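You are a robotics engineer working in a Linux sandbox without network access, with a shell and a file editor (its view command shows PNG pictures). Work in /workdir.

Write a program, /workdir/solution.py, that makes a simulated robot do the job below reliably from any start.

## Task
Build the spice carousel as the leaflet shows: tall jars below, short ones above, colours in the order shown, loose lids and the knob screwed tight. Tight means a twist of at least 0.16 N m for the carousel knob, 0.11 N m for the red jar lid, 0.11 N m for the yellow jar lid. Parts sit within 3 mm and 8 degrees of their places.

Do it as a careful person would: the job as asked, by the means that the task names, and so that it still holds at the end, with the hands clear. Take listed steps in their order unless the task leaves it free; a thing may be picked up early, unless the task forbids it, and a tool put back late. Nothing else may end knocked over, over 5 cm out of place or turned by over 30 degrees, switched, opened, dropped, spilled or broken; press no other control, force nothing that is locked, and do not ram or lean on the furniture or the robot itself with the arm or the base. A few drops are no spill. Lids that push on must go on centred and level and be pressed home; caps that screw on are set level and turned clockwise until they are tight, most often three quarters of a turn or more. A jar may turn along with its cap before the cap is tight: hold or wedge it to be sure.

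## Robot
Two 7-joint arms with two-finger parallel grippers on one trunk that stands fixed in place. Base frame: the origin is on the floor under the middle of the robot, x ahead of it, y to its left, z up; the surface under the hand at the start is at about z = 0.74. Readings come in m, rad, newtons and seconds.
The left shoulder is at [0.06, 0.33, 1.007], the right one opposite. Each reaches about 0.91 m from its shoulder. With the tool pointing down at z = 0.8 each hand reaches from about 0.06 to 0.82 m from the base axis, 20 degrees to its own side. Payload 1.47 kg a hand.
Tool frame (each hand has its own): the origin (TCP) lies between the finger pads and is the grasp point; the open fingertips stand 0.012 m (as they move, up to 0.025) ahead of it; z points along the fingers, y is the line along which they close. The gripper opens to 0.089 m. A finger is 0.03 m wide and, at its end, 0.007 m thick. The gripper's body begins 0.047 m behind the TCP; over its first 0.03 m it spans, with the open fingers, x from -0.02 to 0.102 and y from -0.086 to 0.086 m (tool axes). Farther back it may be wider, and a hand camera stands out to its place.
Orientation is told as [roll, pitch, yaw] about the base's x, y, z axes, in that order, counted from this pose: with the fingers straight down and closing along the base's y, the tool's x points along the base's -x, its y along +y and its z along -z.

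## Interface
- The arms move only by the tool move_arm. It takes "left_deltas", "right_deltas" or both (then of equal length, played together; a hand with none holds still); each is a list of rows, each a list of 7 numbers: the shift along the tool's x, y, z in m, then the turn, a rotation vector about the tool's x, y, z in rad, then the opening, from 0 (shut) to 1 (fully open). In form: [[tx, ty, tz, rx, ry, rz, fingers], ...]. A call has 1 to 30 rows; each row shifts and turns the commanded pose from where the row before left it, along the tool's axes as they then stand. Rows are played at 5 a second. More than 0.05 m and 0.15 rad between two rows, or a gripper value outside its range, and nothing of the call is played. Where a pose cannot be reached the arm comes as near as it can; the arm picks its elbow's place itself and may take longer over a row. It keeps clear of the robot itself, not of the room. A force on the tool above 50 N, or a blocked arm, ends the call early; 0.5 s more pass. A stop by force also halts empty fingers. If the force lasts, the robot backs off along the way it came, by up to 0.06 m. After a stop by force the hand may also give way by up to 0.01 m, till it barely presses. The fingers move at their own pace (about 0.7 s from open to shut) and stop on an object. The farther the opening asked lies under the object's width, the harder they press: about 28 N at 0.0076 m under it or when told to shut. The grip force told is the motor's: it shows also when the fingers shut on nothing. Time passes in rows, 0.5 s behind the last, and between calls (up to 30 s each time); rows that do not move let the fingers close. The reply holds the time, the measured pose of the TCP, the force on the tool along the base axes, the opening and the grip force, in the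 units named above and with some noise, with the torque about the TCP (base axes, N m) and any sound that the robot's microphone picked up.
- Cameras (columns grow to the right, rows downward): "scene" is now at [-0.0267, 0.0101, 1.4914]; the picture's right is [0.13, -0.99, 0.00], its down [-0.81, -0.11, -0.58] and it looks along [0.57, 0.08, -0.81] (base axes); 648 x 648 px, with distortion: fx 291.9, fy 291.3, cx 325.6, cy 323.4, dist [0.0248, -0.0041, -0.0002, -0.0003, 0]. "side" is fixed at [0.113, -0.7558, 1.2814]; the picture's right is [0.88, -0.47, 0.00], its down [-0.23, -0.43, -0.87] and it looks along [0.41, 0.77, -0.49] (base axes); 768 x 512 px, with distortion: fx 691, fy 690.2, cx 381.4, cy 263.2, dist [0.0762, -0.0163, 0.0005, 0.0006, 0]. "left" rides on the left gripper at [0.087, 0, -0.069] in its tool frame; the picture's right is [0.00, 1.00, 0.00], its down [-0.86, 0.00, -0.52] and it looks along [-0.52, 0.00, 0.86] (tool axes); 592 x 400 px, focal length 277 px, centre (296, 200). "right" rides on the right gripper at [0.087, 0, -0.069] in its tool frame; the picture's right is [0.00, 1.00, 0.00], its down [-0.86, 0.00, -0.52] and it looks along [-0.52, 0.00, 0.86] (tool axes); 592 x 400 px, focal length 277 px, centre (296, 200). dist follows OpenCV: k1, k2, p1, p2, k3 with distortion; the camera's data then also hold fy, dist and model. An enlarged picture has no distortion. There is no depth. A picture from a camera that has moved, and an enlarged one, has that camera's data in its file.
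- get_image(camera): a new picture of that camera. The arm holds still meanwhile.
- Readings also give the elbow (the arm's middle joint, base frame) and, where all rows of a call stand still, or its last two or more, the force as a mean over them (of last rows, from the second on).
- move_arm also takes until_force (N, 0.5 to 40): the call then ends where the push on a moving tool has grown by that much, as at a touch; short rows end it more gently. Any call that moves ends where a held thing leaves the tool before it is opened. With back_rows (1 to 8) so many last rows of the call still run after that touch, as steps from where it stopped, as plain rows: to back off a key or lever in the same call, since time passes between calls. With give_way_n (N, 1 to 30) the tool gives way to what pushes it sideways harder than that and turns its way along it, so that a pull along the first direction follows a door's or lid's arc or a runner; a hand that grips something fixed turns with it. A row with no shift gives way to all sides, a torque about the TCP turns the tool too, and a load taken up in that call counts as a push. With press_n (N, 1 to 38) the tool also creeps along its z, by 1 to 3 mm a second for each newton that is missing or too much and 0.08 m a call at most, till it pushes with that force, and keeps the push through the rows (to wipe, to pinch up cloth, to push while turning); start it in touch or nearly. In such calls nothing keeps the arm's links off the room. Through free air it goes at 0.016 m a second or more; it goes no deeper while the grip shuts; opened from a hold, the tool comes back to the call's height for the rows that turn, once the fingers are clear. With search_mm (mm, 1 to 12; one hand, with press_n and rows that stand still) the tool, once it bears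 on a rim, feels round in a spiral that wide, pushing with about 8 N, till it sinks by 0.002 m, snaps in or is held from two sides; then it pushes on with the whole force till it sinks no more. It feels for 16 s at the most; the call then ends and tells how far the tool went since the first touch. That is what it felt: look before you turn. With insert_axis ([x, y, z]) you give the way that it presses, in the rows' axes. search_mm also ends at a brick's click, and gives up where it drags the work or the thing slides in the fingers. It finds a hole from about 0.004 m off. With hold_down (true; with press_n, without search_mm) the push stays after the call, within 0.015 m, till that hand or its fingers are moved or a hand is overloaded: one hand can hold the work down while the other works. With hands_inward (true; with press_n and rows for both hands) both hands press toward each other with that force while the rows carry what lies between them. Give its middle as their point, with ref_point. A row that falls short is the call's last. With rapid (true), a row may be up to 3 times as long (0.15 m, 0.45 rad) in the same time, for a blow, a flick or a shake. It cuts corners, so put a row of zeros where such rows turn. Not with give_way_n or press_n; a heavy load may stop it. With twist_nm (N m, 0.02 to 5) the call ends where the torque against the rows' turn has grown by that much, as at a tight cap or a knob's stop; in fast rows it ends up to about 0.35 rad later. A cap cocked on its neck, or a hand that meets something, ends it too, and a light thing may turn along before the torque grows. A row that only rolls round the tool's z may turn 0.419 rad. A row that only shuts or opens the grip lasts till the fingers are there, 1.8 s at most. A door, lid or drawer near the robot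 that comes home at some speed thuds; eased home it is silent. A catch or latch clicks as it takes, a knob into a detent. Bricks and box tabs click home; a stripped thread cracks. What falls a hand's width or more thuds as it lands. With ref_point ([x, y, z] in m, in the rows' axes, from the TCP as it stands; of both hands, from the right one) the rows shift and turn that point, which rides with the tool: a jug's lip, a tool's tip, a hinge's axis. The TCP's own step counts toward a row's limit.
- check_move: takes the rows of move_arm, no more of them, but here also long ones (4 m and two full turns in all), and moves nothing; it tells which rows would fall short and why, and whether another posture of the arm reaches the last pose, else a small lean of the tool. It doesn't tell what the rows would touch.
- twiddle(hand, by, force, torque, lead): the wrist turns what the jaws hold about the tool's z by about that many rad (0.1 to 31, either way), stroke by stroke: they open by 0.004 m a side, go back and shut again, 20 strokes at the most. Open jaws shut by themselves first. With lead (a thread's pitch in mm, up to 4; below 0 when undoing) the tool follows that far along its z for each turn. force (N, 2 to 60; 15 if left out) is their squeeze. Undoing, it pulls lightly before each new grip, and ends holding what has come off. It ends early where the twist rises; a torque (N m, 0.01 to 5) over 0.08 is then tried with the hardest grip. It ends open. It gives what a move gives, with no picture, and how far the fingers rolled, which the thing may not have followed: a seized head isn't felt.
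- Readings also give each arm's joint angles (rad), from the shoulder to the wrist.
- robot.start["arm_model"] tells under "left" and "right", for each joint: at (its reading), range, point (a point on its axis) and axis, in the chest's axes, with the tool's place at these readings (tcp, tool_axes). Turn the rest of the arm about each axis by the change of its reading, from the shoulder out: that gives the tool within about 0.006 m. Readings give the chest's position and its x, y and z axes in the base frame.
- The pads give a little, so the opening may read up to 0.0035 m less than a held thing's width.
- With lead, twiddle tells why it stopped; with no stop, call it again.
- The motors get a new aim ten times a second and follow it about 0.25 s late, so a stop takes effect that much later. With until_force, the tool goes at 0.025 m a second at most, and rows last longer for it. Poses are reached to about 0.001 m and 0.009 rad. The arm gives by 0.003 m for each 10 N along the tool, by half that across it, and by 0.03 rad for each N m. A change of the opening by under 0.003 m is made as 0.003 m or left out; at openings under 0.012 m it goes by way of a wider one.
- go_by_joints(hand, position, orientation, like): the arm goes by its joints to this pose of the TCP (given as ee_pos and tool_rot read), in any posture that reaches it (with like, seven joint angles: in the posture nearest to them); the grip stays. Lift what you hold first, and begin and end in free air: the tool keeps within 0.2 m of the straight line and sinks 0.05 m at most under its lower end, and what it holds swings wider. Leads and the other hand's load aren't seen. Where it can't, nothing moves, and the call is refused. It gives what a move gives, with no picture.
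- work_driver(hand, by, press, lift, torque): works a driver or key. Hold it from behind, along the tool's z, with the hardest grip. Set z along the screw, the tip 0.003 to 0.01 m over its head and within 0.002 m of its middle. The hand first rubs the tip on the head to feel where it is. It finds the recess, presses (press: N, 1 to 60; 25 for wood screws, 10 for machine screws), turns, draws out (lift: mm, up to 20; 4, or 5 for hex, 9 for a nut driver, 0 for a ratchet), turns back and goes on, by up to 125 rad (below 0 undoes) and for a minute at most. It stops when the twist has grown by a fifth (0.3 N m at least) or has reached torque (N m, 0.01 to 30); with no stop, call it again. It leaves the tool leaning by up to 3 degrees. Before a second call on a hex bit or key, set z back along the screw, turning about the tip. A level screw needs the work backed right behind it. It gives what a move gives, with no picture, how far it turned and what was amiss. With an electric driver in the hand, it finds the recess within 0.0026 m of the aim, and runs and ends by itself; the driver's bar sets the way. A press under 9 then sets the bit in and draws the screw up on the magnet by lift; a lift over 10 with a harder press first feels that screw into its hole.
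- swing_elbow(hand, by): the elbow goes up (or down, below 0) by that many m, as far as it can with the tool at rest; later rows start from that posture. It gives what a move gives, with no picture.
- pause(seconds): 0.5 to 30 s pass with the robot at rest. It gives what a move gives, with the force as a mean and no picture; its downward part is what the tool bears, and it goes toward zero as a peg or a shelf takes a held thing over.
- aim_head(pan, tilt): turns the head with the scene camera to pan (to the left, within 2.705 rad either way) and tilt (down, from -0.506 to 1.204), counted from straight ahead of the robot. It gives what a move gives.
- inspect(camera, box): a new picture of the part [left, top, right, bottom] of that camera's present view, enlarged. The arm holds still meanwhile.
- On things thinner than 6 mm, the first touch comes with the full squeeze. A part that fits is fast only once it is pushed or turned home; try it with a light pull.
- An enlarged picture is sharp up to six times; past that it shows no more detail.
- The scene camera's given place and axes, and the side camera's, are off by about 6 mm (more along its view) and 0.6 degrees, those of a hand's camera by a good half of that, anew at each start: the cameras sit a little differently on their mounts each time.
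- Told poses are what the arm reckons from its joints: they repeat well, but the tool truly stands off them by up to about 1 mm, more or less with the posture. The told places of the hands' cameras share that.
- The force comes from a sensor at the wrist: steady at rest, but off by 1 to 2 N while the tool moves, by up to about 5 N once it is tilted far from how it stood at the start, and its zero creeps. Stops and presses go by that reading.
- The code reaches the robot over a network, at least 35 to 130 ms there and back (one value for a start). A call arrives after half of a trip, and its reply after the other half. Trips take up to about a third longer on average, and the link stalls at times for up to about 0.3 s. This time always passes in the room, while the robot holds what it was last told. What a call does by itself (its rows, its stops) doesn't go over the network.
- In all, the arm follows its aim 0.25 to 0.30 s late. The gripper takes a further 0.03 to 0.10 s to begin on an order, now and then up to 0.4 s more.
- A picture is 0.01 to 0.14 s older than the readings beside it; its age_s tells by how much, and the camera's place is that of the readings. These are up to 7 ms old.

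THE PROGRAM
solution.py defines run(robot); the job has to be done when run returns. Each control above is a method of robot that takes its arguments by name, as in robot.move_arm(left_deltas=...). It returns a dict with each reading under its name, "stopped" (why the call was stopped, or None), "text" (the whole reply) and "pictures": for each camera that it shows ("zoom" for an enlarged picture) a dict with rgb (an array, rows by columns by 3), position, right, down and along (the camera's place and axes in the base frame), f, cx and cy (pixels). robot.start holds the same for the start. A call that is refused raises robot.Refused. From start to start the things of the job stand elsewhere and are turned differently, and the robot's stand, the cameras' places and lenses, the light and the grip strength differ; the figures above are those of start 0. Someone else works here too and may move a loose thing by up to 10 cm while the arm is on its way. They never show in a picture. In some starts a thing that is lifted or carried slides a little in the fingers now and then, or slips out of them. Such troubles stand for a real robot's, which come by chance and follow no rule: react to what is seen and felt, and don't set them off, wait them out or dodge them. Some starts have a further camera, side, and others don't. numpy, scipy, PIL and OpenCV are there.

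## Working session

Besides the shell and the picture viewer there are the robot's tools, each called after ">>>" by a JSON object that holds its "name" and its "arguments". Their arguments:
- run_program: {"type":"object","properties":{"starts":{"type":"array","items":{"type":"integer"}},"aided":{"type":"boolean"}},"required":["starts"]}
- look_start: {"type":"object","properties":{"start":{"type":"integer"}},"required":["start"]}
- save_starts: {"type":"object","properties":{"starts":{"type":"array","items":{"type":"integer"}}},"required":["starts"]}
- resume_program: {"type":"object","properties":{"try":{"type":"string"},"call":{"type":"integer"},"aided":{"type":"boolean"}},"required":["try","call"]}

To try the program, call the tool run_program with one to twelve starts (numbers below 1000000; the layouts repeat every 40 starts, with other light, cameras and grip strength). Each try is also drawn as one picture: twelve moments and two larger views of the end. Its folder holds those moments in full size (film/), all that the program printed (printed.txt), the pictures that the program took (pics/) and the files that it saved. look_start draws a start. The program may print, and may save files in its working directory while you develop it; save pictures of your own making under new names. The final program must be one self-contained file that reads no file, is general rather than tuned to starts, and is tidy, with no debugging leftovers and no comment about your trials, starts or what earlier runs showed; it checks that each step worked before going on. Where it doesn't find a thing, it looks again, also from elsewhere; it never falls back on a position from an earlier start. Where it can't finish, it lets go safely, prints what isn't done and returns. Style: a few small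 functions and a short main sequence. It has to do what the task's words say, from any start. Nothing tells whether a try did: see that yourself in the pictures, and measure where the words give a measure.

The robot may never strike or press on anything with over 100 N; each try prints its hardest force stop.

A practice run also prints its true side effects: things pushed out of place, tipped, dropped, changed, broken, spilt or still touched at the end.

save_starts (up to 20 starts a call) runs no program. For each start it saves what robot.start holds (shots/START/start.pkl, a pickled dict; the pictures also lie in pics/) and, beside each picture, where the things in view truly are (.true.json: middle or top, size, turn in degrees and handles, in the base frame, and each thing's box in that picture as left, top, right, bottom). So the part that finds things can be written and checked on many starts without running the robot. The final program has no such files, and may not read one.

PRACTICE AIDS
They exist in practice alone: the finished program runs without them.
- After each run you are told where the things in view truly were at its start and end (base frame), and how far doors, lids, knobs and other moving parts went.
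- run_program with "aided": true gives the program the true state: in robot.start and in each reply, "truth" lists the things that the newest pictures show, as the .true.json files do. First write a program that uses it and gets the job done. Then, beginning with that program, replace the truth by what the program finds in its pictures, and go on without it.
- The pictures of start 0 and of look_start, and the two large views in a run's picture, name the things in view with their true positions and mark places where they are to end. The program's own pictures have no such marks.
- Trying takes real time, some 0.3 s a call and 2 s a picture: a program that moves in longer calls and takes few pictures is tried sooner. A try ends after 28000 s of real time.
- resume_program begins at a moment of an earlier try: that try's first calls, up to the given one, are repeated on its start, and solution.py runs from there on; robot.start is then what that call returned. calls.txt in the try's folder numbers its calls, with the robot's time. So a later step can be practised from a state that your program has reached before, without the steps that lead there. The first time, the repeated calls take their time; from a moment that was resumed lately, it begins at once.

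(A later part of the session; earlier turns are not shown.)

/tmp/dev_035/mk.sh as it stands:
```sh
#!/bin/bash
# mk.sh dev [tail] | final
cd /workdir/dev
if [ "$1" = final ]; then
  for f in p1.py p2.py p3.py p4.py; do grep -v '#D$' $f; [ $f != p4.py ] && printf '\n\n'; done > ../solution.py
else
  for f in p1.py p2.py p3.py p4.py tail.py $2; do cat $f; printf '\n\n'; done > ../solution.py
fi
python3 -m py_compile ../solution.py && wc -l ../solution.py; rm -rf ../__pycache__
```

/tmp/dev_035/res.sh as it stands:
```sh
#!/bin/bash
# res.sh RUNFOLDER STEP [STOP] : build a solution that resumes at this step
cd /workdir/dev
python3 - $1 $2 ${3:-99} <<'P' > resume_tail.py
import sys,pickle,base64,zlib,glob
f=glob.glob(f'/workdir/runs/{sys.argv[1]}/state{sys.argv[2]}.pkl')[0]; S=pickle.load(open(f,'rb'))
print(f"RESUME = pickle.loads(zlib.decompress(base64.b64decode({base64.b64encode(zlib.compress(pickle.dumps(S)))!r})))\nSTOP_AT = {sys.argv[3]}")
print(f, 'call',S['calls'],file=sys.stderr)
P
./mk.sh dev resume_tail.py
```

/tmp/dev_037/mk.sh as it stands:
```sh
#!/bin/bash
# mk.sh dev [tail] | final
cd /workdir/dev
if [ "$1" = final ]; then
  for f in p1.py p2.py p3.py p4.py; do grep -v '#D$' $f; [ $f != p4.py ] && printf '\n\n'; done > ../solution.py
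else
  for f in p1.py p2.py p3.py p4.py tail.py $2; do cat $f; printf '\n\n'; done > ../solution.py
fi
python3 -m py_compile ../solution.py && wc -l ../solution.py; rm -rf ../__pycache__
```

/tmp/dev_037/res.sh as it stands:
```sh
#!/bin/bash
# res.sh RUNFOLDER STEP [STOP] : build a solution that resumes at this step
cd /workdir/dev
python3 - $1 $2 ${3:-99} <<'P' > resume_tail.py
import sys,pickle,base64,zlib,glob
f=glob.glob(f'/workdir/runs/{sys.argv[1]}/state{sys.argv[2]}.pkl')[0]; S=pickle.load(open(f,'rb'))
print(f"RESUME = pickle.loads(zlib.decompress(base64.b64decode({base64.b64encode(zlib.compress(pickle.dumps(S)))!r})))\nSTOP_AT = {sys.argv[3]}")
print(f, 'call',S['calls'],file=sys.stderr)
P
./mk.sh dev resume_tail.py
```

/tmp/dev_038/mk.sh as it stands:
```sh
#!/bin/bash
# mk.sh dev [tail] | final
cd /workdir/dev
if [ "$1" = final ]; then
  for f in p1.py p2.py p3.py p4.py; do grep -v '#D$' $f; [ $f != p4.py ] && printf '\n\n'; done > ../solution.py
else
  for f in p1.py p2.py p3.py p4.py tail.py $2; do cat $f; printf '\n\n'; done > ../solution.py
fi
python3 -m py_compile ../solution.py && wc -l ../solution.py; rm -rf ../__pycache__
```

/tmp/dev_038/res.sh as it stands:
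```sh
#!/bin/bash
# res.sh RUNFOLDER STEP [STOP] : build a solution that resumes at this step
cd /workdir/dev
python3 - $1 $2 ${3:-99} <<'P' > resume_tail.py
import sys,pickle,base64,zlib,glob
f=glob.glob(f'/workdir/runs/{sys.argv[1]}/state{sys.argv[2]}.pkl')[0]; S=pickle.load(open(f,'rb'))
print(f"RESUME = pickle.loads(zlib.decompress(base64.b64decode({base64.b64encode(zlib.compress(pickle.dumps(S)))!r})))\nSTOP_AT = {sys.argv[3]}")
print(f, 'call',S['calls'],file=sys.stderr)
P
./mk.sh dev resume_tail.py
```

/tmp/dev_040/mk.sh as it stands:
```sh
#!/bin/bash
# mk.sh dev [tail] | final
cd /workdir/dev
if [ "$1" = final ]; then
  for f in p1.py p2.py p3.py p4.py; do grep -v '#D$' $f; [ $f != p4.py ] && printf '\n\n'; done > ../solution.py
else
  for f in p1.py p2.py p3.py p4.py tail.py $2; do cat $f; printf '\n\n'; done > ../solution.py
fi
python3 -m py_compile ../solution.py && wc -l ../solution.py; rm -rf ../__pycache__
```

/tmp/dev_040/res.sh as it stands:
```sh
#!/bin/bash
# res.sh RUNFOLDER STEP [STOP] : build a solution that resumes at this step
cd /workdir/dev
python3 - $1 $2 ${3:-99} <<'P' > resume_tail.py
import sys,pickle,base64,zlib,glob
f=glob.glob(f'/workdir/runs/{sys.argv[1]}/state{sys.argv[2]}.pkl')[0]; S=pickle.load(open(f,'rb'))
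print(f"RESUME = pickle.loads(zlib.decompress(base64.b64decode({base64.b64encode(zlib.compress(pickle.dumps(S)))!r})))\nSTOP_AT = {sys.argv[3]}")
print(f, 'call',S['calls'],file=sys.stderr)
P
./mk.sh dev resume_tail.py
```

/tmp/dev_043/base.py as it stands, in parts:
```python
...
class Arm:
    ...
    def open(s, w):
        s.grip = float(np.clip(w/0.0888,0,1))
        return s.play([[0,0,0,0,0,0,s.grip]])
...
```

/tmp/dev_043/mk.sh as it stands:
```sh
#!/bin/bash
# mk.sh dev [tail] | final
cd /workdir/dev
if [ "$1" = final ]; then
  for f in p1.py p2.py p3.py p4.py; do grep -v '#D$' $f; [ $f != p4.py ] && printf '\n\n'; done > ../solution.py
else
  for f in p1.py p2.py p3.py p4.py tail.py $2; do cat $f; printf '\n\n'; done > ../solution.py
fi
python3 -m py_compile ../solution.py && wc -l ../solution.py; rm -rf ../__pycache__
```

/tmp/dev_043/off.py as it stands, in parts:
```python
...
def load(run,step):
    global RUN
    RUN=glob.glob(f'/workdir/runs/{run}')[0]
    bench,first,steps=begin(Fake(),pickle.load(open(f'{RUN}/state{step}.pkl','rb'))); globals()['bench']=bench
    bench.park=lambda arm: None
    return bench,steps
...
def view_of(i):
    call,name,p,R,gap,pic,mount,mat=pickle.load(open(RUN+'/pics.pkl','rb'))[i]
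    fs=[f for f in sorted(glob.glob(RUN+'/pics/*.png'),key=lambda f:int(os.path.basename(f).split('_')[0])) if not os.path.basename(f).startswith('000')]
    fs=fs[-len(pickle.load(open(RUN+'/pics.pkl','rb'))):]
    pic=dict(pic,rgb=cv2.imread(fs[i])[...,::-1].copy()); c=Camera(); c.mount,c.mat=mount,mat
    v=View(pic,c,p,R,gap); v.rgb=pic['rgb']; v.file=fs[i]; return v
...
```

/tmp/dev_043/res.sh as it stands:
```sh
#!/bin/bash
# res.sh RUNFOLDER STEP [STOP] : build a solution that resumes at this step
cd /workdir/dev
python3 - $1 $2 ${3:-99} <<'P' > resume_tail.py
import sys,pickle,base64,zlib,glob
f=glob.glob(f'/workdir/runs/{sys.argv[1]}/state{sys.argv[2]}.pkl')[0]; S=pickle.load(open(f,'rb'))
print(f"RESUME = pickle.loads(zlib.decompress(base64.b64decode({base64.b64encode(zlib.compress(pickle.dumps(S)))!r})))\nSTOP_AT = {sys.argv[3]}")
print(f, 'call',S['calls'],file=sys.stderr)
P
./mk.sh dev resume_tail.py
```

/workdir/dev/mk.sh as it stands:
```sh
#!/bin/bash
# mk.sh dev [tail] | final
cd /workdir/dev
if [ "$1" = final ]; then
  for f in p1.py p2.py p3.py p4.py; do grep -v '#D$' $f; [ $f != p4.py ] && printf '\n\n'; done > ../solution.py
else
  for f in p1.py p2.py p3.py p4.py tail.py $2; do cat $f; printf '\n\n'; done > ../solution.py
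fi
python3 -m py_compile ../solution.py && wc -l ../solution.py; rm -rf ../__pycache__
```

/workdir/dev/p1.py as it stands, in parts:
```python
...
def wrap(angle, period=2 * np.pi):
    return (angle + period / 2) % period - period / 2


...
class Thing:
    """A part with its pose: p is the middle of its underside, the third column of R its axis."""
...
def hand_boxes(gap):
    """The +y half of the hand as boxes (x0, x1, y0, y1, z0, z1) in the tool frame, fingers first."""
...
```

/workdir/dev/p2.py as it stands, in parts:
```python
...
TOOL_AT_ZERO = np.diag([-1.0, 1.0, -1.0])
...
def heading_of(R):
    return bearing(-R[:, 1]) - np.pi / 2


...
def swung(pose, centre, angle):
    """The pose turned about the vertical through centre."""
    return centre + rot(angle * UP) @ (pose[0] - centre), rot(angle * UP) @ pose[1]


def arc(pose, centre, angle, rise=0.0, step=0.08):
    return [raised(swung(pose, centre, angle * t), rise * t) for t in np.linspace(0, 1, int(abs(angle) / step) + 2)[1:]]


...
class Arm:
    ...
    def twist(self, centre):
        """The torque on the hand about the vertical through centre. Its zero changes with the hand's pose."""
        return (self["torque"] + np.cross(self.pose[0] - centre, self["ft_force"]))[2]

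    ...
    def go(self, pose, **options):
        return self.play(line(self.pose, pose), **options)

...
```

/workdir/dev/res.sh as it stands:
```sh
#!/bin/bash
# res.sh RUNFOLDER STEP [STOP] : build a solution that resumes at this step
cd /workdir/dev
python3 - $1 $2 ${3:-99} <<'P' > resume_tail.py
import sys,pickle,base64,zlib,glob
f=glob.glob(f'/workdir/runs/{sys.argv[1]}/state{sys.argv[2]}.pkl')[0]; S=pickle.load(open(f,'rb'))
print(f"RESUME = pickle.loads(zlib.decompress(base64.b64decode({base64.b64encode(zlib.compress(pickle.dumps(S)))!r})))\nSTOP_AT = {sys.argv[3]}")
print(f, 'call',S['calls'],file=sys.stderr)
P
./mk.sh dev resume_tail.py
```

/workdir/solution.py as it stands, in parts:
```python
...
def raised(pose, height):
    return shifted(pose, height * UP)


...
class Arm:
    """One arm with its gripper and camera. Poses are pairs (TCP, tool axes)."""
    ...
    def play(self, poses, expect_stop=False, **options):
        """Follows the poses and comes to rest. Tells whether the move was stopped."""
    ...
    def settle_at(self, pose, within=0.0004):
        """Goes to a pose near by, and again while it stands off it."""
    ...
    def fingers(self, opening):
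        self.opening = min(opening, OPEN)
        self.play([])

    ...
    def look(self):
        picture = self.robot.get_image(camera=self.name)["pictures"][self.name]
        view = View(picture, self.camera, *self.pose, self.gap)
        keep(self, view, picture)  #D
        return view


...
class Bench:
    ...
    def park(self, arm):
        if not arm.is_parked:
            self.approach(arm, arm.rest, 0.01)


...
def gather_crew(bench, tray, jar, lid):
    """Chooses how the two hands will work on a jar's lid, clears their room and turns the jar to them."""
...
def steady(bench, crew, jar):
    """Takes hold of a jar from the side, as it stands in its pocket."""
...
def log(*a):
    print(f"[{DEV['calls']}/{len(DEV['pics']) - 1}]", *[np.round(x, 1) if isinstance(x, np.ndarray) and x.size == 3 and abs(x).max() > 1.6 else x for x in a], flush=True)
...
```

View /workdir/a.png

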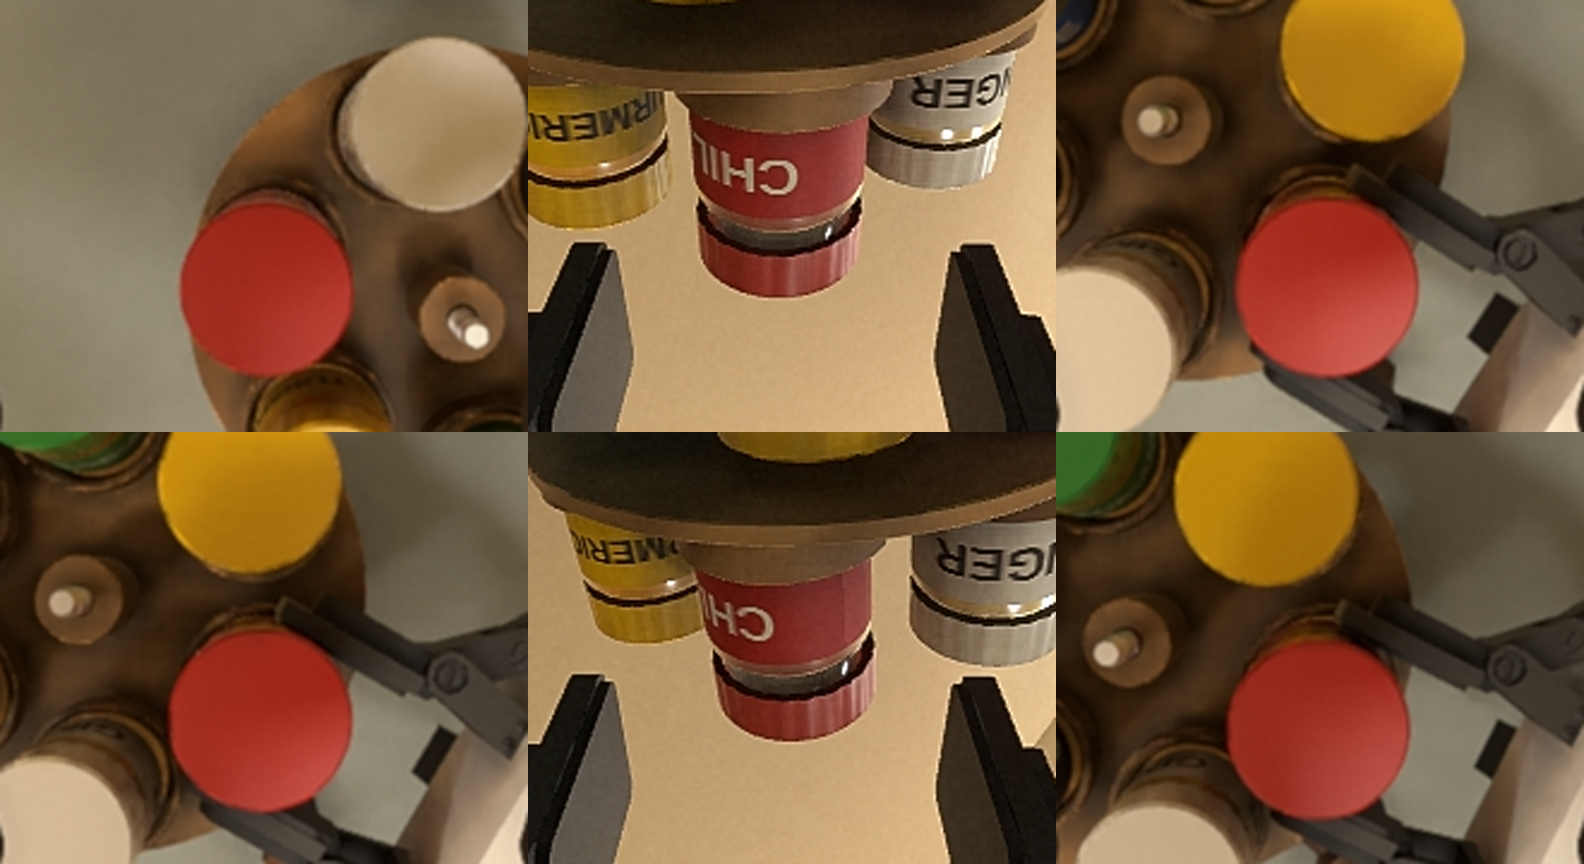

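```bash
cd /workdir/dev; cat > exp.py <<'EOF'
class Quit(BaseException): pass
_grip = Arm.grip
def grip(arm, width):
    if abs(arm.pose[1][2, 2]) > 0.2: return _grip(arm, width)
    pose = arm.pose; log('tool axes z-comps', pose[1][2], pose[0])
    out = []
    for dz in np.arange(6, -9, -1.0):
        arm.settle_at(raised(pose, dz / 1000), 0.0002); arm.play([])
        out.append(f"{arm.pose[0][2]:.4f}:{arm['ft_force'][2]:.1f}/{arm['torque'] @ arm.pose[1][:, 2]:.2f}")
        if arm['ft_force'][2] > 8: break
    log('press', *out); out = []
    arm.look()
    arm.settle_at(raised(pose, 0.006), 0.0002)
    for dz in np.arange(6, -5, -1.0):
        arm.fingers(0.046); arm.settle_at(raised(pose, dz / 1000), 0.0002); arm.fingers(0.0)
        out.append(f"{arm.pose[0][2]:.4f}:{arm.gap:.4f}/{arm['ft_force'][2]:.1f}")
    log('close', *out); out = []
    arm.look()
    for dz in np.arange(-4, 7, 1.0):
        arm.fingers(0.046); arm.settle_at(raised(pose, dz / 1000), 0.0002); arm.fingers(0.0)
        out.append(f"{arm.pose[0][2]:.4f}:{arm.gap:.4f}/{arm['ft_force'][2]:.1f}")
    log('close up', *out); out = []
    arm.look()
    raise ValueError
Arm.grip = grip
def screw_lid(bench, tray, jar, lid):
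    crew = gather_crew(bench, tray, jar, lid)
    bench.park(crew.turner); log('jar', jar.p, jar.R[:, 2], 'tray', tray.R[:, 2])
    steady(bench, crew, jar)
EOF
./res.sh 046_start74 23 24; cat exp.py >> ../solution.py
```

```text
1835 ../solution.py/workdir/runs/046_start74/state23.pkl call 855
```

>>> {"name": "resume_program", "arguments": {"try": "046_start74", "call": 855}}

```text
start 74: the program ran to its end; ended at 1511 s after 225 calls; force stops 0; side effects: spice jar chili is still touched; spice jar chili lid is still touched; picture: runs/047_start74/film.png
truly, at the start (base frame, m): carousel foot middle [0.774, 0.093, 0.831], turned -89.0 degrees; glide ring middle [0.558, 0.15, 0.75], turned 130.0 degrees; spacer sleeve middle [0.509, -0.036, 0.781], turned 115.0 degrees; carousel tray middle [0.845, 0.316, 0.761], turned -159.0 degrees; paprika jar middle [0.61, 0.588, 0.761], turned 7.0 degrees; cumin jar middle [0.643, 0.211, 0.787], turned 96.0 degrees; oregano jar middle [0.546, 0.516, 0.788], turned 86.0 degrees; salt jar middle [0.717, 0.468, 0.788], turned 173.0 degrees; pepper jar middle [0.622, 0.141, 0.788], turned 4.0 degrees; garlic jar middle [0.677, 0.276, 0.788], turned -159.0 degrees; carousel tray middle [0.786, -0.122, 0.761], turned -89.0 degrees; chili jar middle [0.66, -0.184, 0.772], turned -101.0 degrees; turmeric jar middle [0.533, -0.288, 0.773], turned -135.0 degrees; coriander jar middle [0.645, -0.029, 0.773], turned -116.0 degrees; thyme jar middle [0.613, -0.297, 0.773], turned 169.0 degrees; cloves jar middle [0.584, -0.166, 0.773], turned -55.0 degrees
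truly, at the end (base frame, m): carousel foot middle [0.774, 0.092, 0.831], turned -89.0 degrees; glide ring middle [0.775, 0.093, 0.768], turned -134.0 degrees; spacer sleeve middle [0.775, 0.092, 0.837], turned 122.0 degrees; carousel tray middle [0.775, 0.092, 0.787], turned -42.0 degrees; paprika jar middle [0.717, 0.103, 0.818], turned 28.0 degrees; cumin jar middle [0.737, 0.049, 0.818], turned 163.0 degrees; oregano jar middle [0.793, 0.037, 0.819], turned 167.0 degrees; salt jar middle [0.832, 0.08, 0.819], turned -40.0 degrees; pepper jar middle [0.813, 0.134, 0.819], turned 149.0 degrees; garlic jar middle [0.756, 0.147, 0.819], turned 138.0 degrees; carousel tray middle [0.775, 0.092, 0.887], turned 61.0 degrees; chili jar middle [0.726, 0.063, 0.903], turned 73.0 degrees; turmeric jar middle [0.775, 0.035, 0.904], turned 9.0 degrees; coriander jar middle [0.826, 0.063, 0.904], turned 24.0 degrees; thyme jar middle [0.825, 0.122, 0.904], turned -24.0 degrees; cloves jar middle [0.774, 0.15, 0.904], turned 130.0 degrees
CRASH 23 troubles 0 resurveys 0
```

```bash
cd /workdir; cut -c1-420 runs/047_start74/log.txt | grep -v "refit wood\|^  File\|^    [a-z]"
```

```text
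== 23 red lid of the short jar call 855 clock 1248.2 real 522
[855/-1] crew 1.09 left turn 2.46 hold 3 sweep 0.79
[855/-1] turn 1.23 by yellow short jar left 0
[860/0]    refit yellow short jar 1.14 [ 0.7 -0.7] -1.3 [0.7395 0.1355 0.8777] [-0.004  0.001] 1.188
[871/1] turn 1.23 by red short jar left 1
[876/2]    refit red short jar 1.31 [1.4 0.8] 2.6 [0.7307 0.1298 0.8776] [-0.008  0.001] 2.426
[891/3] jar [0.7221 0.063  0.8773] [-0.0071 -0.0113  0.9999] tray [0.0034 0.0044 1.    ]
[892/3]    swung right [-0.9  1.2  1.8  2.6  0.3 -0.9  1.8] [ 0.4  0.1  0.   2.6  0.  -1.1  2.9] [ 0.  0. -0.]
[897/4]    steady sees 0.75 [4.8 0.3 0.2] [0.0306 0.0076]
[904/4]    rim False -3.3 [-1.1  0.3  0.2] 0.0459
[904/4] tool axes z-comps [-0.9999  0.0087  0.0132] [0.7106 0.0486 0.9009]
[964/4] press 0.9061:0.1/-0.00 0.9061:-0.1/-0.01 0.9052:0.2/-0.00 0.9031:0.2/0.01 0.9031:0.2/0.00 0.9019:0.1/0.00 0.9010:0.2/0.00 0.8999:0.2/-0.00 0.8987:0.2/0.01 0.8977:0.1/-0.00 0.8969:0.2/0.01 0.8967:0.3/-0.00 0.8945:1.2/0.04 0.8940:1.4/0.03 0.8927:2.8/0.06
[1023/5] close 0.9070:0.0414/0.0 0.9059:0.0414/0.2 0.9048:0.0414/0.1 0.9035:0.0414/0.3 0.9035:0.0414/0.2 0.9025:0.0414/0.1 0.9010:0.0414/0.1 0.8999:0.0414/0.1 0.8989:0.0414/0.2 0.8980:0.0414/0.2 0.8968:0.0414/0.2
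[1079/6] close up 0.8966:0.0414/0.3 0.8974:0.0414/0.1 0.8988:0.0414/0.2 0.9000:0.0414/0.2 0.9010:0.0414/0.3 0.9011:0.0414/0.0 0.9030:0.0414/0.2 0.9034:0.0414/0.2 0.9045:0.0414/0.1 0.9061:0.0414/0.1 0.9070:0.0414/0.1
Traceback (most recent call last):
ValueError
CRASH 23 troubles 0 resurveys 0
```

```bash
cd /workdir/dev; cat > q.py <<'EOF'
exec(open('off.py').read())
ims=[]
bench,steps=load('046_start74',23); RUN='/workdir/runs/047_start74'
for i in (4,5,6,7):
    v=view_of(i); im=v.rgb[...,::-1]; print(v.tool_p,v.gap)
    ims.append(cv2.resize(im[90:330,146:446],None,fx=2.5,fy=2.5,interpolation=cv2.INTER_CUBIC)[::-1,::-1])
cv2.imwrite('/workdir/a.png',np.vstack([np.hstack(ims[:2]),np.hstack(ims[2:])]))
EOF
python3 q.py
```

```text
[0.6712 0.0175 0.9035] 0.0599
[0.7103 0.0488 0.8927] 0.0459
[0.7112 0.0494 0.8968] 0.0414
[0.7103 0.0487 0.907 ] 0.0414
```

View /workdir/a.png

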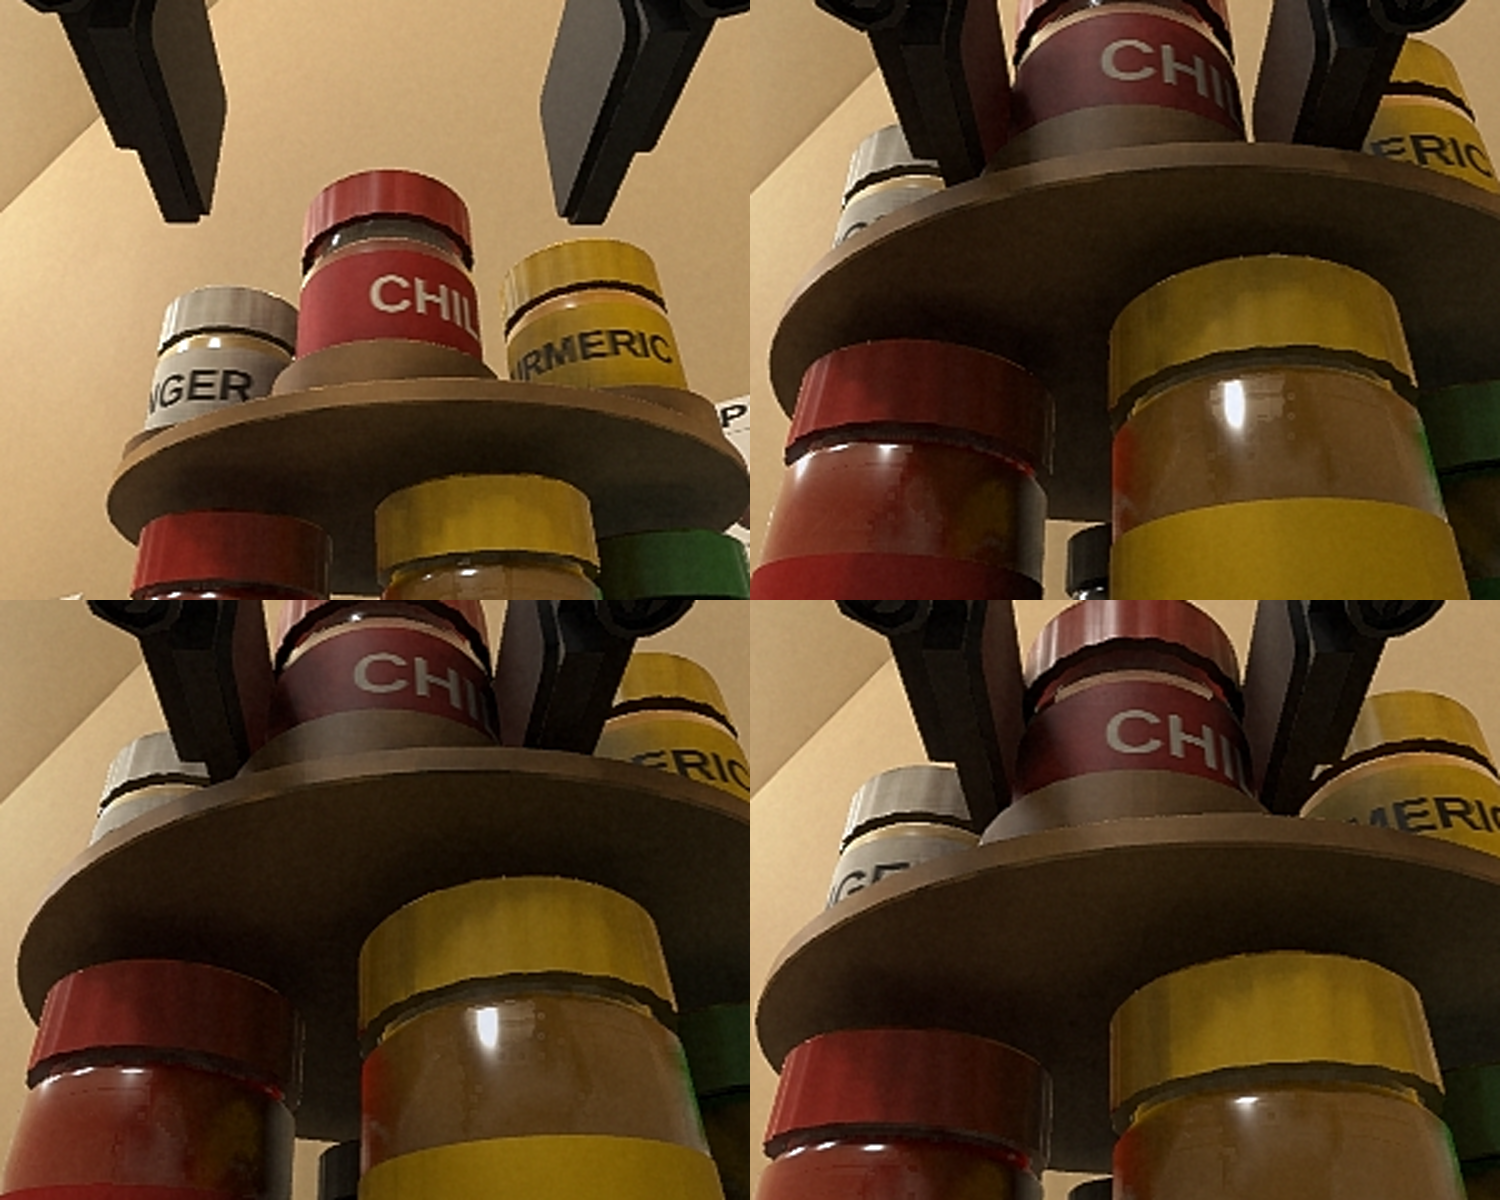

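```bash
cd /workdir; sed -n '905,930p' runs/046_start74/calls.txt | cut -c1-330; grep -E "^9(1[0-9]|2[0-9]|3[0-8]) " runs/046_start74/joints.txt | awk '{print $1, "L", $9,$10,$11,$12,$13,$14, "R",$25,$26,$27,$28,$29,$30}'
```

```text
905 1322.3 s move_arm
906 1323.8 s move_arm
907 1325.6 s go_by_joints
908 1325.6 s check_move
909 1328.4 s move_arm
910 1328.5 s get_image
911 1328.7 s check_move
912 1329.7 s move_arm
913 1332.2 s move_arm
914 1333.2 s move_arm
915 1334.2 s move_arm
916 1335.2 s move_arm
917 1336.4 s move_arm
918 1337.4 s move_arm
919 1338.5 s move_arm
920 1339.5 s move_arm
921 1341.1 s move_arm
922 1342.1 s move_arm
923 1343.6 s move_arm
924 1344.6 s move_arm
925 1345.6 s move_arm
926 1348.6 s move_arm
927 1349.6 s move_arm
928 1351.0 s move_arm
929 1352.6 s move_arm
930 1354.0 s move_arm
912 L 0.719 0.059 0.993 -0.029 0.496 2.854 R 0.712 0.048 0.901 -2.815 -1.564 -2.742
913 L 0.720 0.059 0.951 -0.029 0.496 2.854 R 0.712 0.048 0.901 -2.834 -1.564 -2.723
914 L 0.719 0.059 0.952 -0.033 0.503 2.850 R 0.712 0.048 0.901 -2.845 -1.564 -2.712
915 L 0.720 0.059 0.952 -0.030 0.494 2.862 R 0.712 0.048 0.901 -2.838 -1.564 -2.717
916 L 0.719 0.058 0.951 -0.033 0.503 2.850 R 0.712 0.048 0.901 -2.845 -1.564 -2.712
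917 L 0.719 0.058 0.951 -0.033 0.503 2.850 R 0.712 0.048 0.901 -2.850 -1.564 -2.707
918 L 0.719 0.059 0.952 -0.030 0.496 2.853 R 0.712 0.048 0.901 -2.841 -1.564 -2.716
919 L 0.720 0.059 0.951 -0.030 0.496 2.853 R 0.712 0.048 0.901 -2.845 -1.564 -2.710
920 L 0.719 0.059 0.952 -0.033 0.505 2.859 R 0.712 0.048 0.901 -2.845 -1.564 -2.712
921 L 0.720 0.060 0.951 -0.035 0.504 2.662 R 0.712 0.048 0.900 -2.826 -1.564 -2.726
922 L 0.720 0.060 0.952 -0.035 0.503 2.669 R 0.712 0.048 0.900 -2.665 -1.565 -2.897
923 L 0.720 0.060 0.952 -0.032 0.503 2.853 R 0.712 0.048 0.900 -2.717 -1.566 -2.847
924 L 0.719 0.058 0.952 -0.032 0.503 2.853 R 0.712 0.048 0.901 -2.698 -1.566 -2.864
925 L 0.720 0.059 0.952 -0.037 0.491 2.850 R 0.712 0.048 0.901 -2.691 -1.566 -2.871
926 L 0.720 0.061 0.952 -0.040 0.494 2.602 R 0.712 0.048 0.900 -2.543 -1.565 -3.019
927 L 0.720 0.061 0.952 -0.040 0.494 2.602 R 0.712 0.048 0.901 -2.723 -1.566 -2.840
928 L 0.720 0.059 0.951 -0.033 0.492 2.850 R 0.712 0.048 0.901 -2.715 -1.566 -2.849
929 L 0.720 0.060 0.951 -0.037 0.492 2.718 R 0.712 0.049 0.901 -1.852 -1.567 2.569
930 L 0.720 0.060 0.952 -0.036 0.494 2.718 R 0.712 0.048 0.901 -1.807 -1.568 2.520
931 L 0.720 0.059 0.952 -0.033 0.492 2.855 R 0.712 0.048 0.901 -1.787 -1.567 2.501
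932 L 0.720 0.060 0.952 -0.035 0.495 2.733 R 0.712 0.048 0.901 -1.569 -1.567 2.277
933 L 0.720 0.060 0.952 -0.035 0.495 2.735 R 0.712 0.048 0.901 -1.475 -1.565 2.178
934 L 0.721 0.059 0.952 -0.035 0.496 2.857 R 0.712 0.048 0.901 -1.462 -1.565 2.168
935 L 0.719 0.060 0.952 -0.035 0.496 2.855 R 0.712 0.048 0.901 -1.482 -1.565 2.187
936 L 0.719 0.059 0.951 -0.026 0.499 2.852 R 0.712 0.048 0.901 -1.484 -1.565 2.187
937 L 0.719 0.060 0.951 -0.028 0.501 2.744 R 0.711 0.048 0.901 -2.012 -1.567 2.714
938 L 0.719 0.060 0.951 -0.028 0.501 2.752 R 0.712 0.048 0.901 -1.728 -1.568 2.426
```

```bash
cd /workdir/dev; cat > exp.py <<'EOF'
def run(robot):
    R = dict(robot.start); L, H = Arm(robot, R, 'left'), Arm(robot, R, 'right')
    c = np.array([0.7238, 0.060, 0.93]); h0 = heading_of(L.pose[1])
    def show(tag):
        print(tag, f"{wrap(h0 - heading_of(L.pose[1])):.3f} gap {L.gap:.4f} tw {L.twist(c):.3f}", L['ft_force'], L['torque'], f"| H {H.twist(c):.3f}", H['ft_force'], H.gap, 'sound' in R['text'])
    def pic(n):
        cv2.imwrite(f'x{n}.png', robot.get_image(camera='right')['pictures']['right']['rgb'][..., ::-1])
        cv2.imwrite(f'y{n}.png', robot.get_image(camera='left')['pictures']['left']['rgb'][..., ::-1])
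    L.opening = 0.048; L.play([]); show('open'); pic(0)
    L.fingers(0.0); show('shut'); pic(1)
    for k in range(10):
        L.play(arc(L.pose, c, -0.07, 0, 0.02)); show('step')
        if abs(L.twist(c)) > 0.5: break
    pic(2); print(R['text'][-400:])
    L.fingers(0.048); show('open'); pic(3)
EOF
./mk.sh dev exp.py
```

```text
1848 ../solution.py
```

>>> {"name": "resume_program", "arguments": {"try": "046_start74", "call": 920}}

```text
start 74: the program ran to its end; ended at 1360 s after 21 calls; force stops 0; side effects: spice jar chili is still touched; spice jar chili lid is still touched; picture: runs/048_start74/film.png
truly, at the start (base frame, m): carousel foot middle [0.774, 0.093, 0.831], turned -89.0 degrees; glide ring middle [0.558, 0.15, 0.75], turned 130.0 degrees; spacer sleeve middle [0.509, -0.036, 0.781], turned 115.0 degrees; carousel tray middle [0.845, 0.316, 0.761], turned -159.0 degrees; paprika jar middle [0.61, 0.588, 0.761], turned 7.0 degrees; cumin jar middle [0.643, 0.211, 0.787], turned 96.0 degrees; oregano jar middle [0.546, 0.516, 0.788], turned 86.0 degrees; salt jar middle [0.717, 0.468, 0.788], turned 173.0 degrees; pepper jar middle [0.622, 0.141, 0.788], turned 4.0 degrees; garlic jar middle [0.677, 0.276, 0.788], turned -159.0 degrees; carousel tray middle [0.786, -0.122, 0.761], turned -89.0 degrees; chili jar middle [0.66, -0.184, 0.772], turned -101.0 degrees; turmeric jar middle [0.533, -0.288, 0.773], turned -135.0 degrees; coriander jar middle [0.645, -0.029, 0.773], turned -116.0 degrees; thyme jar middle [0.613, -0.297, 0.773], turned 169.0 degrees; cloves jar middle [0.584, -0.166, 0.773], turned -55.0 degrees
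truly, at the end (base frame, m): carousel foot middle [0.774, 0.092, 0.831], turned -89.0 degrees; spacer sleeve middle [0.775, 0.093, 0.837], turned 126.0 degrees; carousel tray middle [0.774, 0.092, 0.787], turned -41.0 degrees; paprika jar middle [0.717, 0.103, 0.818], turned 28.0 degrees; cumin jar middle [0.737, 0.049, 0.818], turned 163.0 degrees; oregano jar middle [0.793, 0.037, 0.819], turned 167.0 degrees; salt jar middle [0.832, 0.08, 0.819], turned -40.0 degrees; pepper jar middle [0.813, 0.134, 0.819], turned 149.0 degrees; garlic jar middle [0.756, 0.147, 0.819], turned 138.0 degrees; carousel tray middle [0.774, 0.092, 0.887], turned 62.0 degrees; chili jar middle [0.724, 0.06, 0.903], turned 74.0 degrees; turmeric jar middle [0.776, 0.034, 0.904], turned 10.0 degrees; coriander jar middle [0.826, 0.064, 0.904], turned 26.0 degrees; thyme jar middle [0.824, 0.122, 0.904], turned -22.0 degrees; cloves jar middle [0.773, 0.15, 0.904], turned 131.0 degrees; ginger jar middle [0.724, 0.12, 0.904], turned -175.0 degrees
open -0.001 gap 0.0485 tw -0.065 [0.6 1.1 0.1] [-0.13  0.08 -0.06] | H -0.157 [-1.   0.4  1. ] 0.0411 False
shut -0.002 gap 0.0425 tw -0.056 [ 0.4  1.3 -0.1] [-0.13  0.03 -0.05] | H -0.153 [-1.1  0.   1.2] 0.0411 False
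step 0.071 gap 0.0425 tw -0.085 [ 0.8  1.1 -0.4] [-0.15  0.07 -0.08] | H -0.163 [-1.1  0.   1. ] 0.0411 False
step 0.142 gap 0.0425 tw -0.056 [ 0.4  1.3 -0.3] [-0.15  0.01 -0.05] | H -0.163 [-1.1  0.   1.1] 0.0411 False
step 0.209 gap 0.0425 tw -0.015 [0.4 1.1 1. ] [-0.16  0.04 -0.01] | H -0.214 [-1.1  0.1  0.8] 0.0411 False
step 0.280 gap 0.0425 tw -0.106 [ 0.8  1.1 -0.2] [-0.16  0.08 -0.1 ] | H -0.134 [-0.9  0.3  0.2] 0.0411 False
step 0.349 gap 0.0425 tw -0.106 [0.5 1.3 0.1] [-0.17  0.06 -0.1 ] | H -0.134 [-1.   0.2  0.3] 0.0411 False
step 0.419 gap 0.0425 tw -0.126 [ 0.6  1.4 -0.1] [-0.19  0.09 -0.12] | H -0.133 [-0.9  0.2  0.1] 0.0411 False
step 0.489 gap 0.0425 tw -0.095 [ 0.6  1.1 -0.3] [-0.16  0.06 -0.09] | H -0.134 [-1.   0.2  0.2] 0.0411 False
step 0.562 gap 0.0425 tw -0.114 [ 0.1  1.4 -0.1] [-0.16  0.08 -0.11] | H -0.155 [-0.4  0.   0.2] 0.0411 False
step 0.637 gap 0.0425 tw -0.096 [ 0.2  1.7 -0.6] [-0.16  0.07 -0.09] | H -0.164 [-0.6 -0.3  0.4] 0.0411 False
step 0.709 gap 0.0425 tw -0.105 [ 0.4  1.2 -0.1] [-0.19  0.05 -0.1 ] | H -0.150 [-0.8  0.   0.3] 0.0411 False
0.8, 0.0, 0.3]
right_torque: [-0.01, 0.04, -0.14]
right_opening: 0.0411
right_grasp_force: 25.9
right_joint angles: [-0.363, 1.82, 1.473, 1.738, -0.335, -0.67, 1.66]
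right_elbow: [0.3432, -0.382, 0.9302]
left joints allow a turn about the tool's z of: [2.793, -4.189]
chest position: [-0.0, 0.0002, 1.007]
chest axes: [[1.0, 0.0, 0.0], [0.0, 1.0, 0.0], [0.0, 0.0, 1.0]]
head pan, tilt: [0.145, 0.892]
open 0.707 gap 0.0485 tw -0.105 [ 0.5  1.1 -0.4] [-0.19  0.05 -0.1 ] | H -0.167 [-1.   0.4  0.2] 0.0411 False
```

```bash
cd /workdir/dev; cat > q.py <<'EOF'
exec(open('off.py').read())
def P(p,e): return np.array(p),Rotation.from_euler('xyz',e).as_matrix()@TOOL_AT_ZERO
L=P([.7195,.059,.9515],[-0.033,0.505,2.859]); H=P([.7115,.0483,.9008],[-2.845,-1.564,-2.712]); c=np.array([.7238,.060,.93])
print(heading_of(L[1]),H[1][:,2])
B=hand_boxes(.0411); g=np.mgrid[0:1:12j,0:1:12j,0:1:12j].reshape(3,-1).T
for a in np.arange(0,.8,.1):
    pose=swung(L,c,-a); best=[]
    for k,b in enumerate(B):
        q=b[0::2]+g*(b[1::2]-b[0::2]); q=np.vstack([q,q*[1,-1,1]]); pts=H[0]+q@H[1].T
        qq=(pts-pose[0])@pose[1]; qq[:,1]=abs(qq[:,1]); bx=hand_boxes(.0425)
        d=np.linalg.norm(np.maximum(np.maximum(bx[:,None,0::2]-qq,qq-bx[:,None,1::2]),0),axis=2).min(1)
        best.append((round(d.min()*1000,1),'H',k,'T',int(d.argmin())))
    nb=[]
    for j in ([.776,.034],[.724,.12]):
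        pts=Thing('short',None,np.r_[j,.877]).skin; qq=(pts-pose[0])@pose[1]; qq[:,1]=abs(qq[:,1])
        d=np.linalg.norm(np.maximum(np.maximum(bx[:,None,0::2]-qq,qq-bx[:,None,1::2]),0),axis=2).min(1); nb.append((round(d.min()*1000,1),int(d.argmin())))
    print(round(a,1),[(float(x[0]),*x[1:]) for x in sorted(best)[:3]],[(float(a),b) for a,b in nb])
R='/workdir/runs/048_start74/'
cv2.imwrite('/workdir/a.png',np.vstack([np.hstack([cv2.imread(R+f'{k}{n}.png') for k in 'xy']) for n in (1,2)]))
EOF
python3 q.py
```

```text
-0.2666225678322476 [0.7477 0.664  0.0065]
0.0 [(11.4, 'H', 0, 'T', 0), (11.9, 'H', 2, 'T', 0), (16.4, 'H', 1, 'T', 0)] [(18.3, 0), (7.2, 1)]
0.1 [(12.8, 'H', 0, 'T', 0), (13.3, 'H', 2, 'T', 0), (17.9, 'H', 1, 'T', 0)] [(20.9, 0), (8.7, 1)]
0.2 [(14.2, 'H', 0, 'T', 0), (14.5, 'H', 2, 'T', 0), (19.3, 'H', 1, 'T', 0)] [(22.5, 0), (10.5, 0)]
0.3 [(15.4, 'H', 0, 'T', 0), (15.8, 'H', 2, 'T', 0), (20.7, 'H', 1, 'T', 0)] [(20.1, 0), (10.9, 0)]
0.4 [(16.8, 'H', 0, 'T', 0), (17.0, 'H', 2, 'T', 0), (22.0, 'H', 1, 'T', 0)] [(17.9, 0), (12.1, 0)]
0.5 [(16.9, 'H', 2, 'T', 0), (17.7, 'H', 0, 'T', 0), (21.0, 'H', 1, 'T', 0)] [(16.1, 0), (13.8, 0)]
0.6 [(14.5, 'H', 2, 'T', 0), (15.5, 'H', 0, 'T', 0), (19.1, 'H', 1, 'T', 0)] [(14.2, 0), (15.8, 0)]
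0.7 [(12.4, 'H', 2, 'T', 0), (13.0, 'H', 0, 'T', 0), (17.1, 'H', 1, 'T', 0)] [(12.4, 0), (17.6, 0)]
```

View /workdir/a.png

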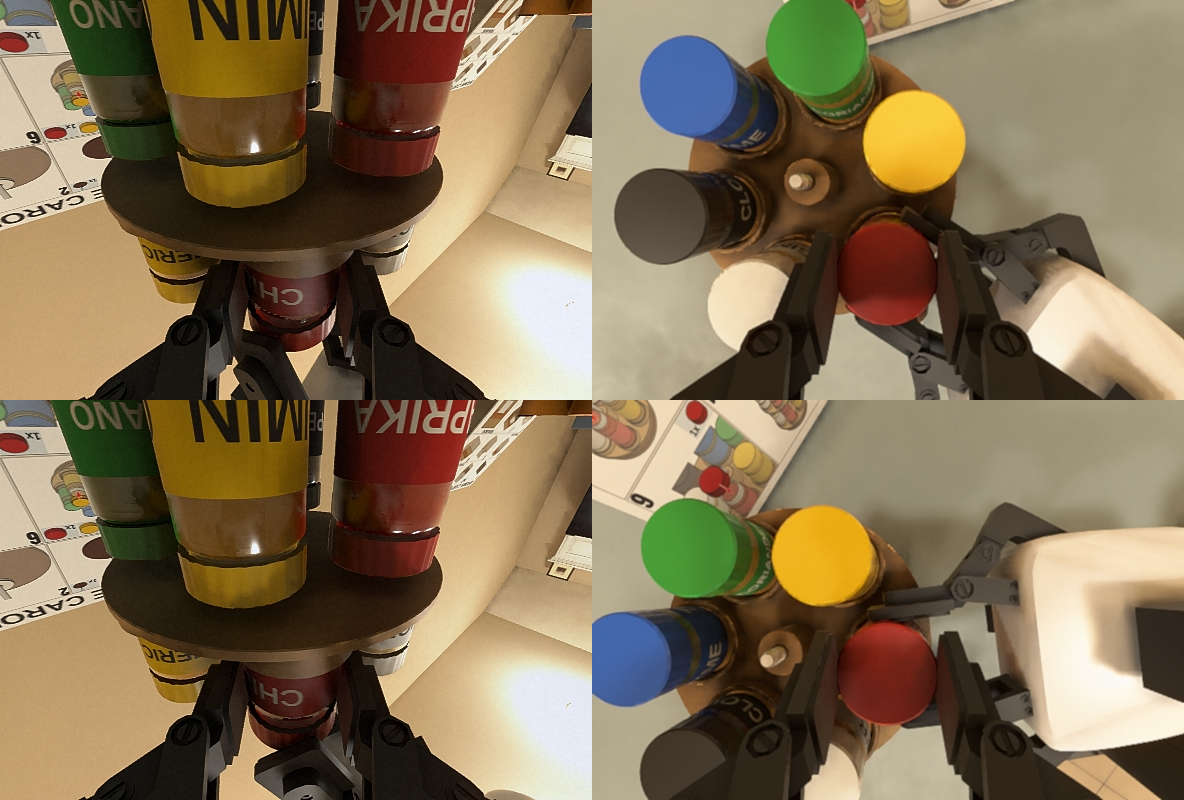

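```bash
cd /workdir/dev; cat > exp.py <<'EOF'
def run(robot):
    R = dict(robot.start); L, H = Arm(robot, R, 'left'), Arm(robot, R, 'right')
    c = np.array([0.7238, 0.060, 0.93]); h0 = heading_of(L.pose[1]); start = L.pose
    def show(tag):
        print(tag, f"{wrap(h0 - heading_of(L.pose[1])):.3f} z {L.pose[0][2]:.4f} gap {L.gap:.4f} tw {L.twist(c):.3f}", L['ft_force'], L['torque'], f"| H {H.twist(c):.3f}", H['ft_force'], H.gap, (R['stopped'] or '')[:150])
    lead = 0.003 / 2 / np.pi
    for angle, step, lim in ((0.79, 0.11, 0.14), (0.79, 0.11, 0.14), (0.25, 0.03, 0.26), (0.79, 0.11, 0.14), (0.79, 0.11, 0.14)):
        L.opening = 0.0
        L.play([L.pose] + arc(L.pose, c, -angle, -angle * lead, step), expect_stop=True, twist_nm=lim); show('stroke')
        L.play([]); show(' rest')
        L.fingers(0.048); show(' open')
        L.go(start); L.settle_at(start, 0.0007); show(' back')
EOF
./mk.sh dev exp.py
```

```text
1845 ../solution.py
```

>>> {"name": "resume_program", "arguments": {"try": "046_start74", "call": 920}}

```text
start 74: the program ran to its end; ended at 1367 s after 24 calls; force stops 0; side effects: spice jar chili is still touched; spice jar chili lid is still touched; picture: runs/049_start74/film.png
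truly, at the start (base frame, m): carousel foot middle [0.774, 0.093, 0.831], turned -89.0 degrees; glide ring middle [0.558, 0.15, 0.75], turned 130.0 degrees; spacer sleeve middle [0.509, -0.036, 0.781], turned 115.0 degrees; carousel tray middle [0.845, 0.316, 0.761], turned -159.0 degrees; paprika jar middle [0.61, 0.588, 0.761], turned 7.0 degrees; cumin jar middle [0.643, 0.211, 0.787], turned 96.0 degrees; oregano jar middle [0.546, 0.516, 0.788], turned 86.0 degrees; salt jar middle [0.717, 0.468, 0.788], turned 173.0 degrees; pepper jar middle [0.622, 0.141, 0.788], turned 4.0 degrees; garlic jar middle [0.677, 0.276, 0.788], turned -159.0 degrees; carousel tray middle [0.786, -0.122, 0.761], turned -89.0 degrees; chili jar middle [0.66, -0.184, 0.772], turned -101.0 degrees; turmeric jar middle [0.533, -0.288, 0.773], turned -135.0 degrees; coriander jar middle [0.645, -0.029, 0.773], turned -116.0 degrees; thyme jar middle [0.613, -0.297, 0.773], turned 169.0 degrees; cloves jar middle [0.584, -0.166, 0.773], turned -55.0 degrees
truly, at the end (base frame, m): carousel foot middle [0.774, 0.092, 0.831], turned -89.0 degrees; spacer sleeve middle [0.775, 0.093, 0.837], turned 126.0 degrees; carousel tray middle [0.774, 0.092, 0.787], turned -42.0 degrees; paprika jar middle [0.717, 0.103, 0.818], turned 28.0 degrees; cumin jar middle [0.737, 0.049, 0.818], turned 163.0 degrees; oregano jar middle [0.793, 0.037, 0.819], turned 167.0 degrees; salt jar middle [0.832, 0.08, 0.819], turned -40.0 degrees; pepper jar middle [0.813, 0.134, 0.819], turned 149.0 degrees; garlic jar middle [0.756, 0.147, 0.819], turned 138.0 degrees; carousel tray middle [0.774, 0.092, 0.887], turned 64.0 degrees; chili jar middle [0.724, 0.06, 0.903], turned 74.0 degrees; turmeric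 jar middle [0.777, 0.034, 0.904], turned 11.0 degrees; coriander jar middle [0.827, 0.065, 0.904], turned 27.0 degrees; thyme jar middle [0.823, 0.123, 0.904], turned -21.0 degrees; cloves jar middle [0.771, 0.15, 0.904], turned 133.0 degrees; ginger jar middle [0.723, 0.119, 0.904], turned -173.0 degrees
t 0.193 z 0.9520 gap 0.0425 tw -0.465 [ 0.5  3.  -0.3] [-0.12  0.06 -0.45] | H 0.226 [-0.6 -1.1  0.1] 0.0411 
 open 0.185 z 0.9521 gap 0.0485 tw -0.105 [ 0.9  1.1 -0.2] [-0.14  0.09 -0.1 ] | H -0.144 [-1.   0.2  0.3] 0.0411 
 back -0.003 z 0.9517 gap 0.0485 tw -0.074 [ 0.4  1.  -0.4] [-0.14  0.01 -0.07] | H -0.145 [-1.1  0.2  0.3] 0.0411 
stroke 0.064 z 0.9523 gap 0.0429 tw -0.062 [ 0.9  0.6 -0.1] [-0.1   0.08 -0.06] | H -0.115 [-1.   0.2  0.3] 0.0411 stopped in row 4 (left hand): the torque grew by the amount asked; the commanded pose is now the measured one
 rest 0.063 z 0.9520 gap 0.0429 tw -0.074 [ 0.3  1.1 -0.1] [-0.14  0.02 -0.07] | H -0.131 [-1.  -0.1  0.3] 0.0411 
 open 0.063 z 0.9520 gap 0.0481 tw -0.084 [ 0.6  1.1 -0.5] [-0.16  0.03 -0.08] | H -0.144 [-1.2  0.   0.3] 0.0411 
 back -0.001 z 0.9517 gap 0.0481 tw -0.084 [0.7 1.2 0. ] [-0.16  0.1  -0.08] | H -0.137 [-1.1  0.3  0.5] 0.0411 
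stroke 0.252 z 0.9519 gap 0.0429 tw -0.076 [1.2 1.5 2. ] [-0.16  0.09 -0.07] | H -0.165 [-1.3  0.   0.2] 0.0411 
 rest 0.252 z 0.9519 gap 0.0429 tw -0.097 [1.2 1.7 2. ] [-0.18  0.07 -0.09] | H -0.157 [-1.4  0.   0.1] 0.0411 
 open 0.252 z 0.9510 gap 0.0477 tw -0.116 [ 0.4  1.4 -0.3] [-0.19  0.03 -0.11] | H -0.101 [-1.  -0.1  0.2] 0.0411 
 back 0.000 z 0.9519 gap 0.0477 tw -0.085 [ 0.5  1.2 -0.3] [-0.16  0.04 -0.08] | H -0.114 [-1.2  0.   0.4] 0.0411 
stroke 0.044 z 0.9522 gap 0.0429 tw -0.166 [ 1.1  1.4 -0.1] [-0.14  0.07 -0.16] | H -0.099 [-1.6  0.   0.1] 0.0411 stopped in row 3 (left hand): the torque grew by the amount asked; the commanded pose is now the measured one
 rest 0.042 z 0.9522 gap 0.0429 tw -0.135 [ 0.4  1.1 -0.6] [-0.14  0.05 -0.13] | H -0.126 [-1.3  0.   0.2] 0.0411 
 open 0.042 z 0.9522 gap 0.0485 tw -0.084 [ 0.6  1.  -0.6] [-0.14  0.05 -0.08] | H -0.156 [-1.2  0.1  0.4] 0.0411 
 back -0.002 z 0.9509 gap 0.0485 tw -0.075 [ 0.4  1.2 -0.3] [-0.15  0.02 -0.07] | H -0.136 [-1.2  0.1  0.4] 0.0411 
stroke 0.036 z 0.9511 gap 0.0429 tw -0.135 [0.4 1.2 0. ] [-0.1   0.11 -0.13] | H -0.064 [-0.3  0.   0.2] 0.0411 stopped in row 3 (left hand): the torque grew by the amount asked; the commanded pose is now the measured one
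 rest 0.034 z 0.9511 gap 0.0429 tw -0.116 [0.4 1.3 0.2] [-0.12  0.09 -0.11] | H -0.091 [-0.7  0.2  0.2] 0.0411 
 open 0.034 z 0.9511 gap 0.0485 tw -0.074 [ 0.7  1.  -0.1] [-0.15  0.08 -0.07] | H -0.153 [-0.9  0.2  0.1] 0.0411 
 back -0.006 z 0.9513 gap 0.0485 tw -0.074 [ 0.7  1.  -0.1] [-0.13  0.07 -0.07] | H -0.133 [-0.8  0.3  0.2] 0.0411
```

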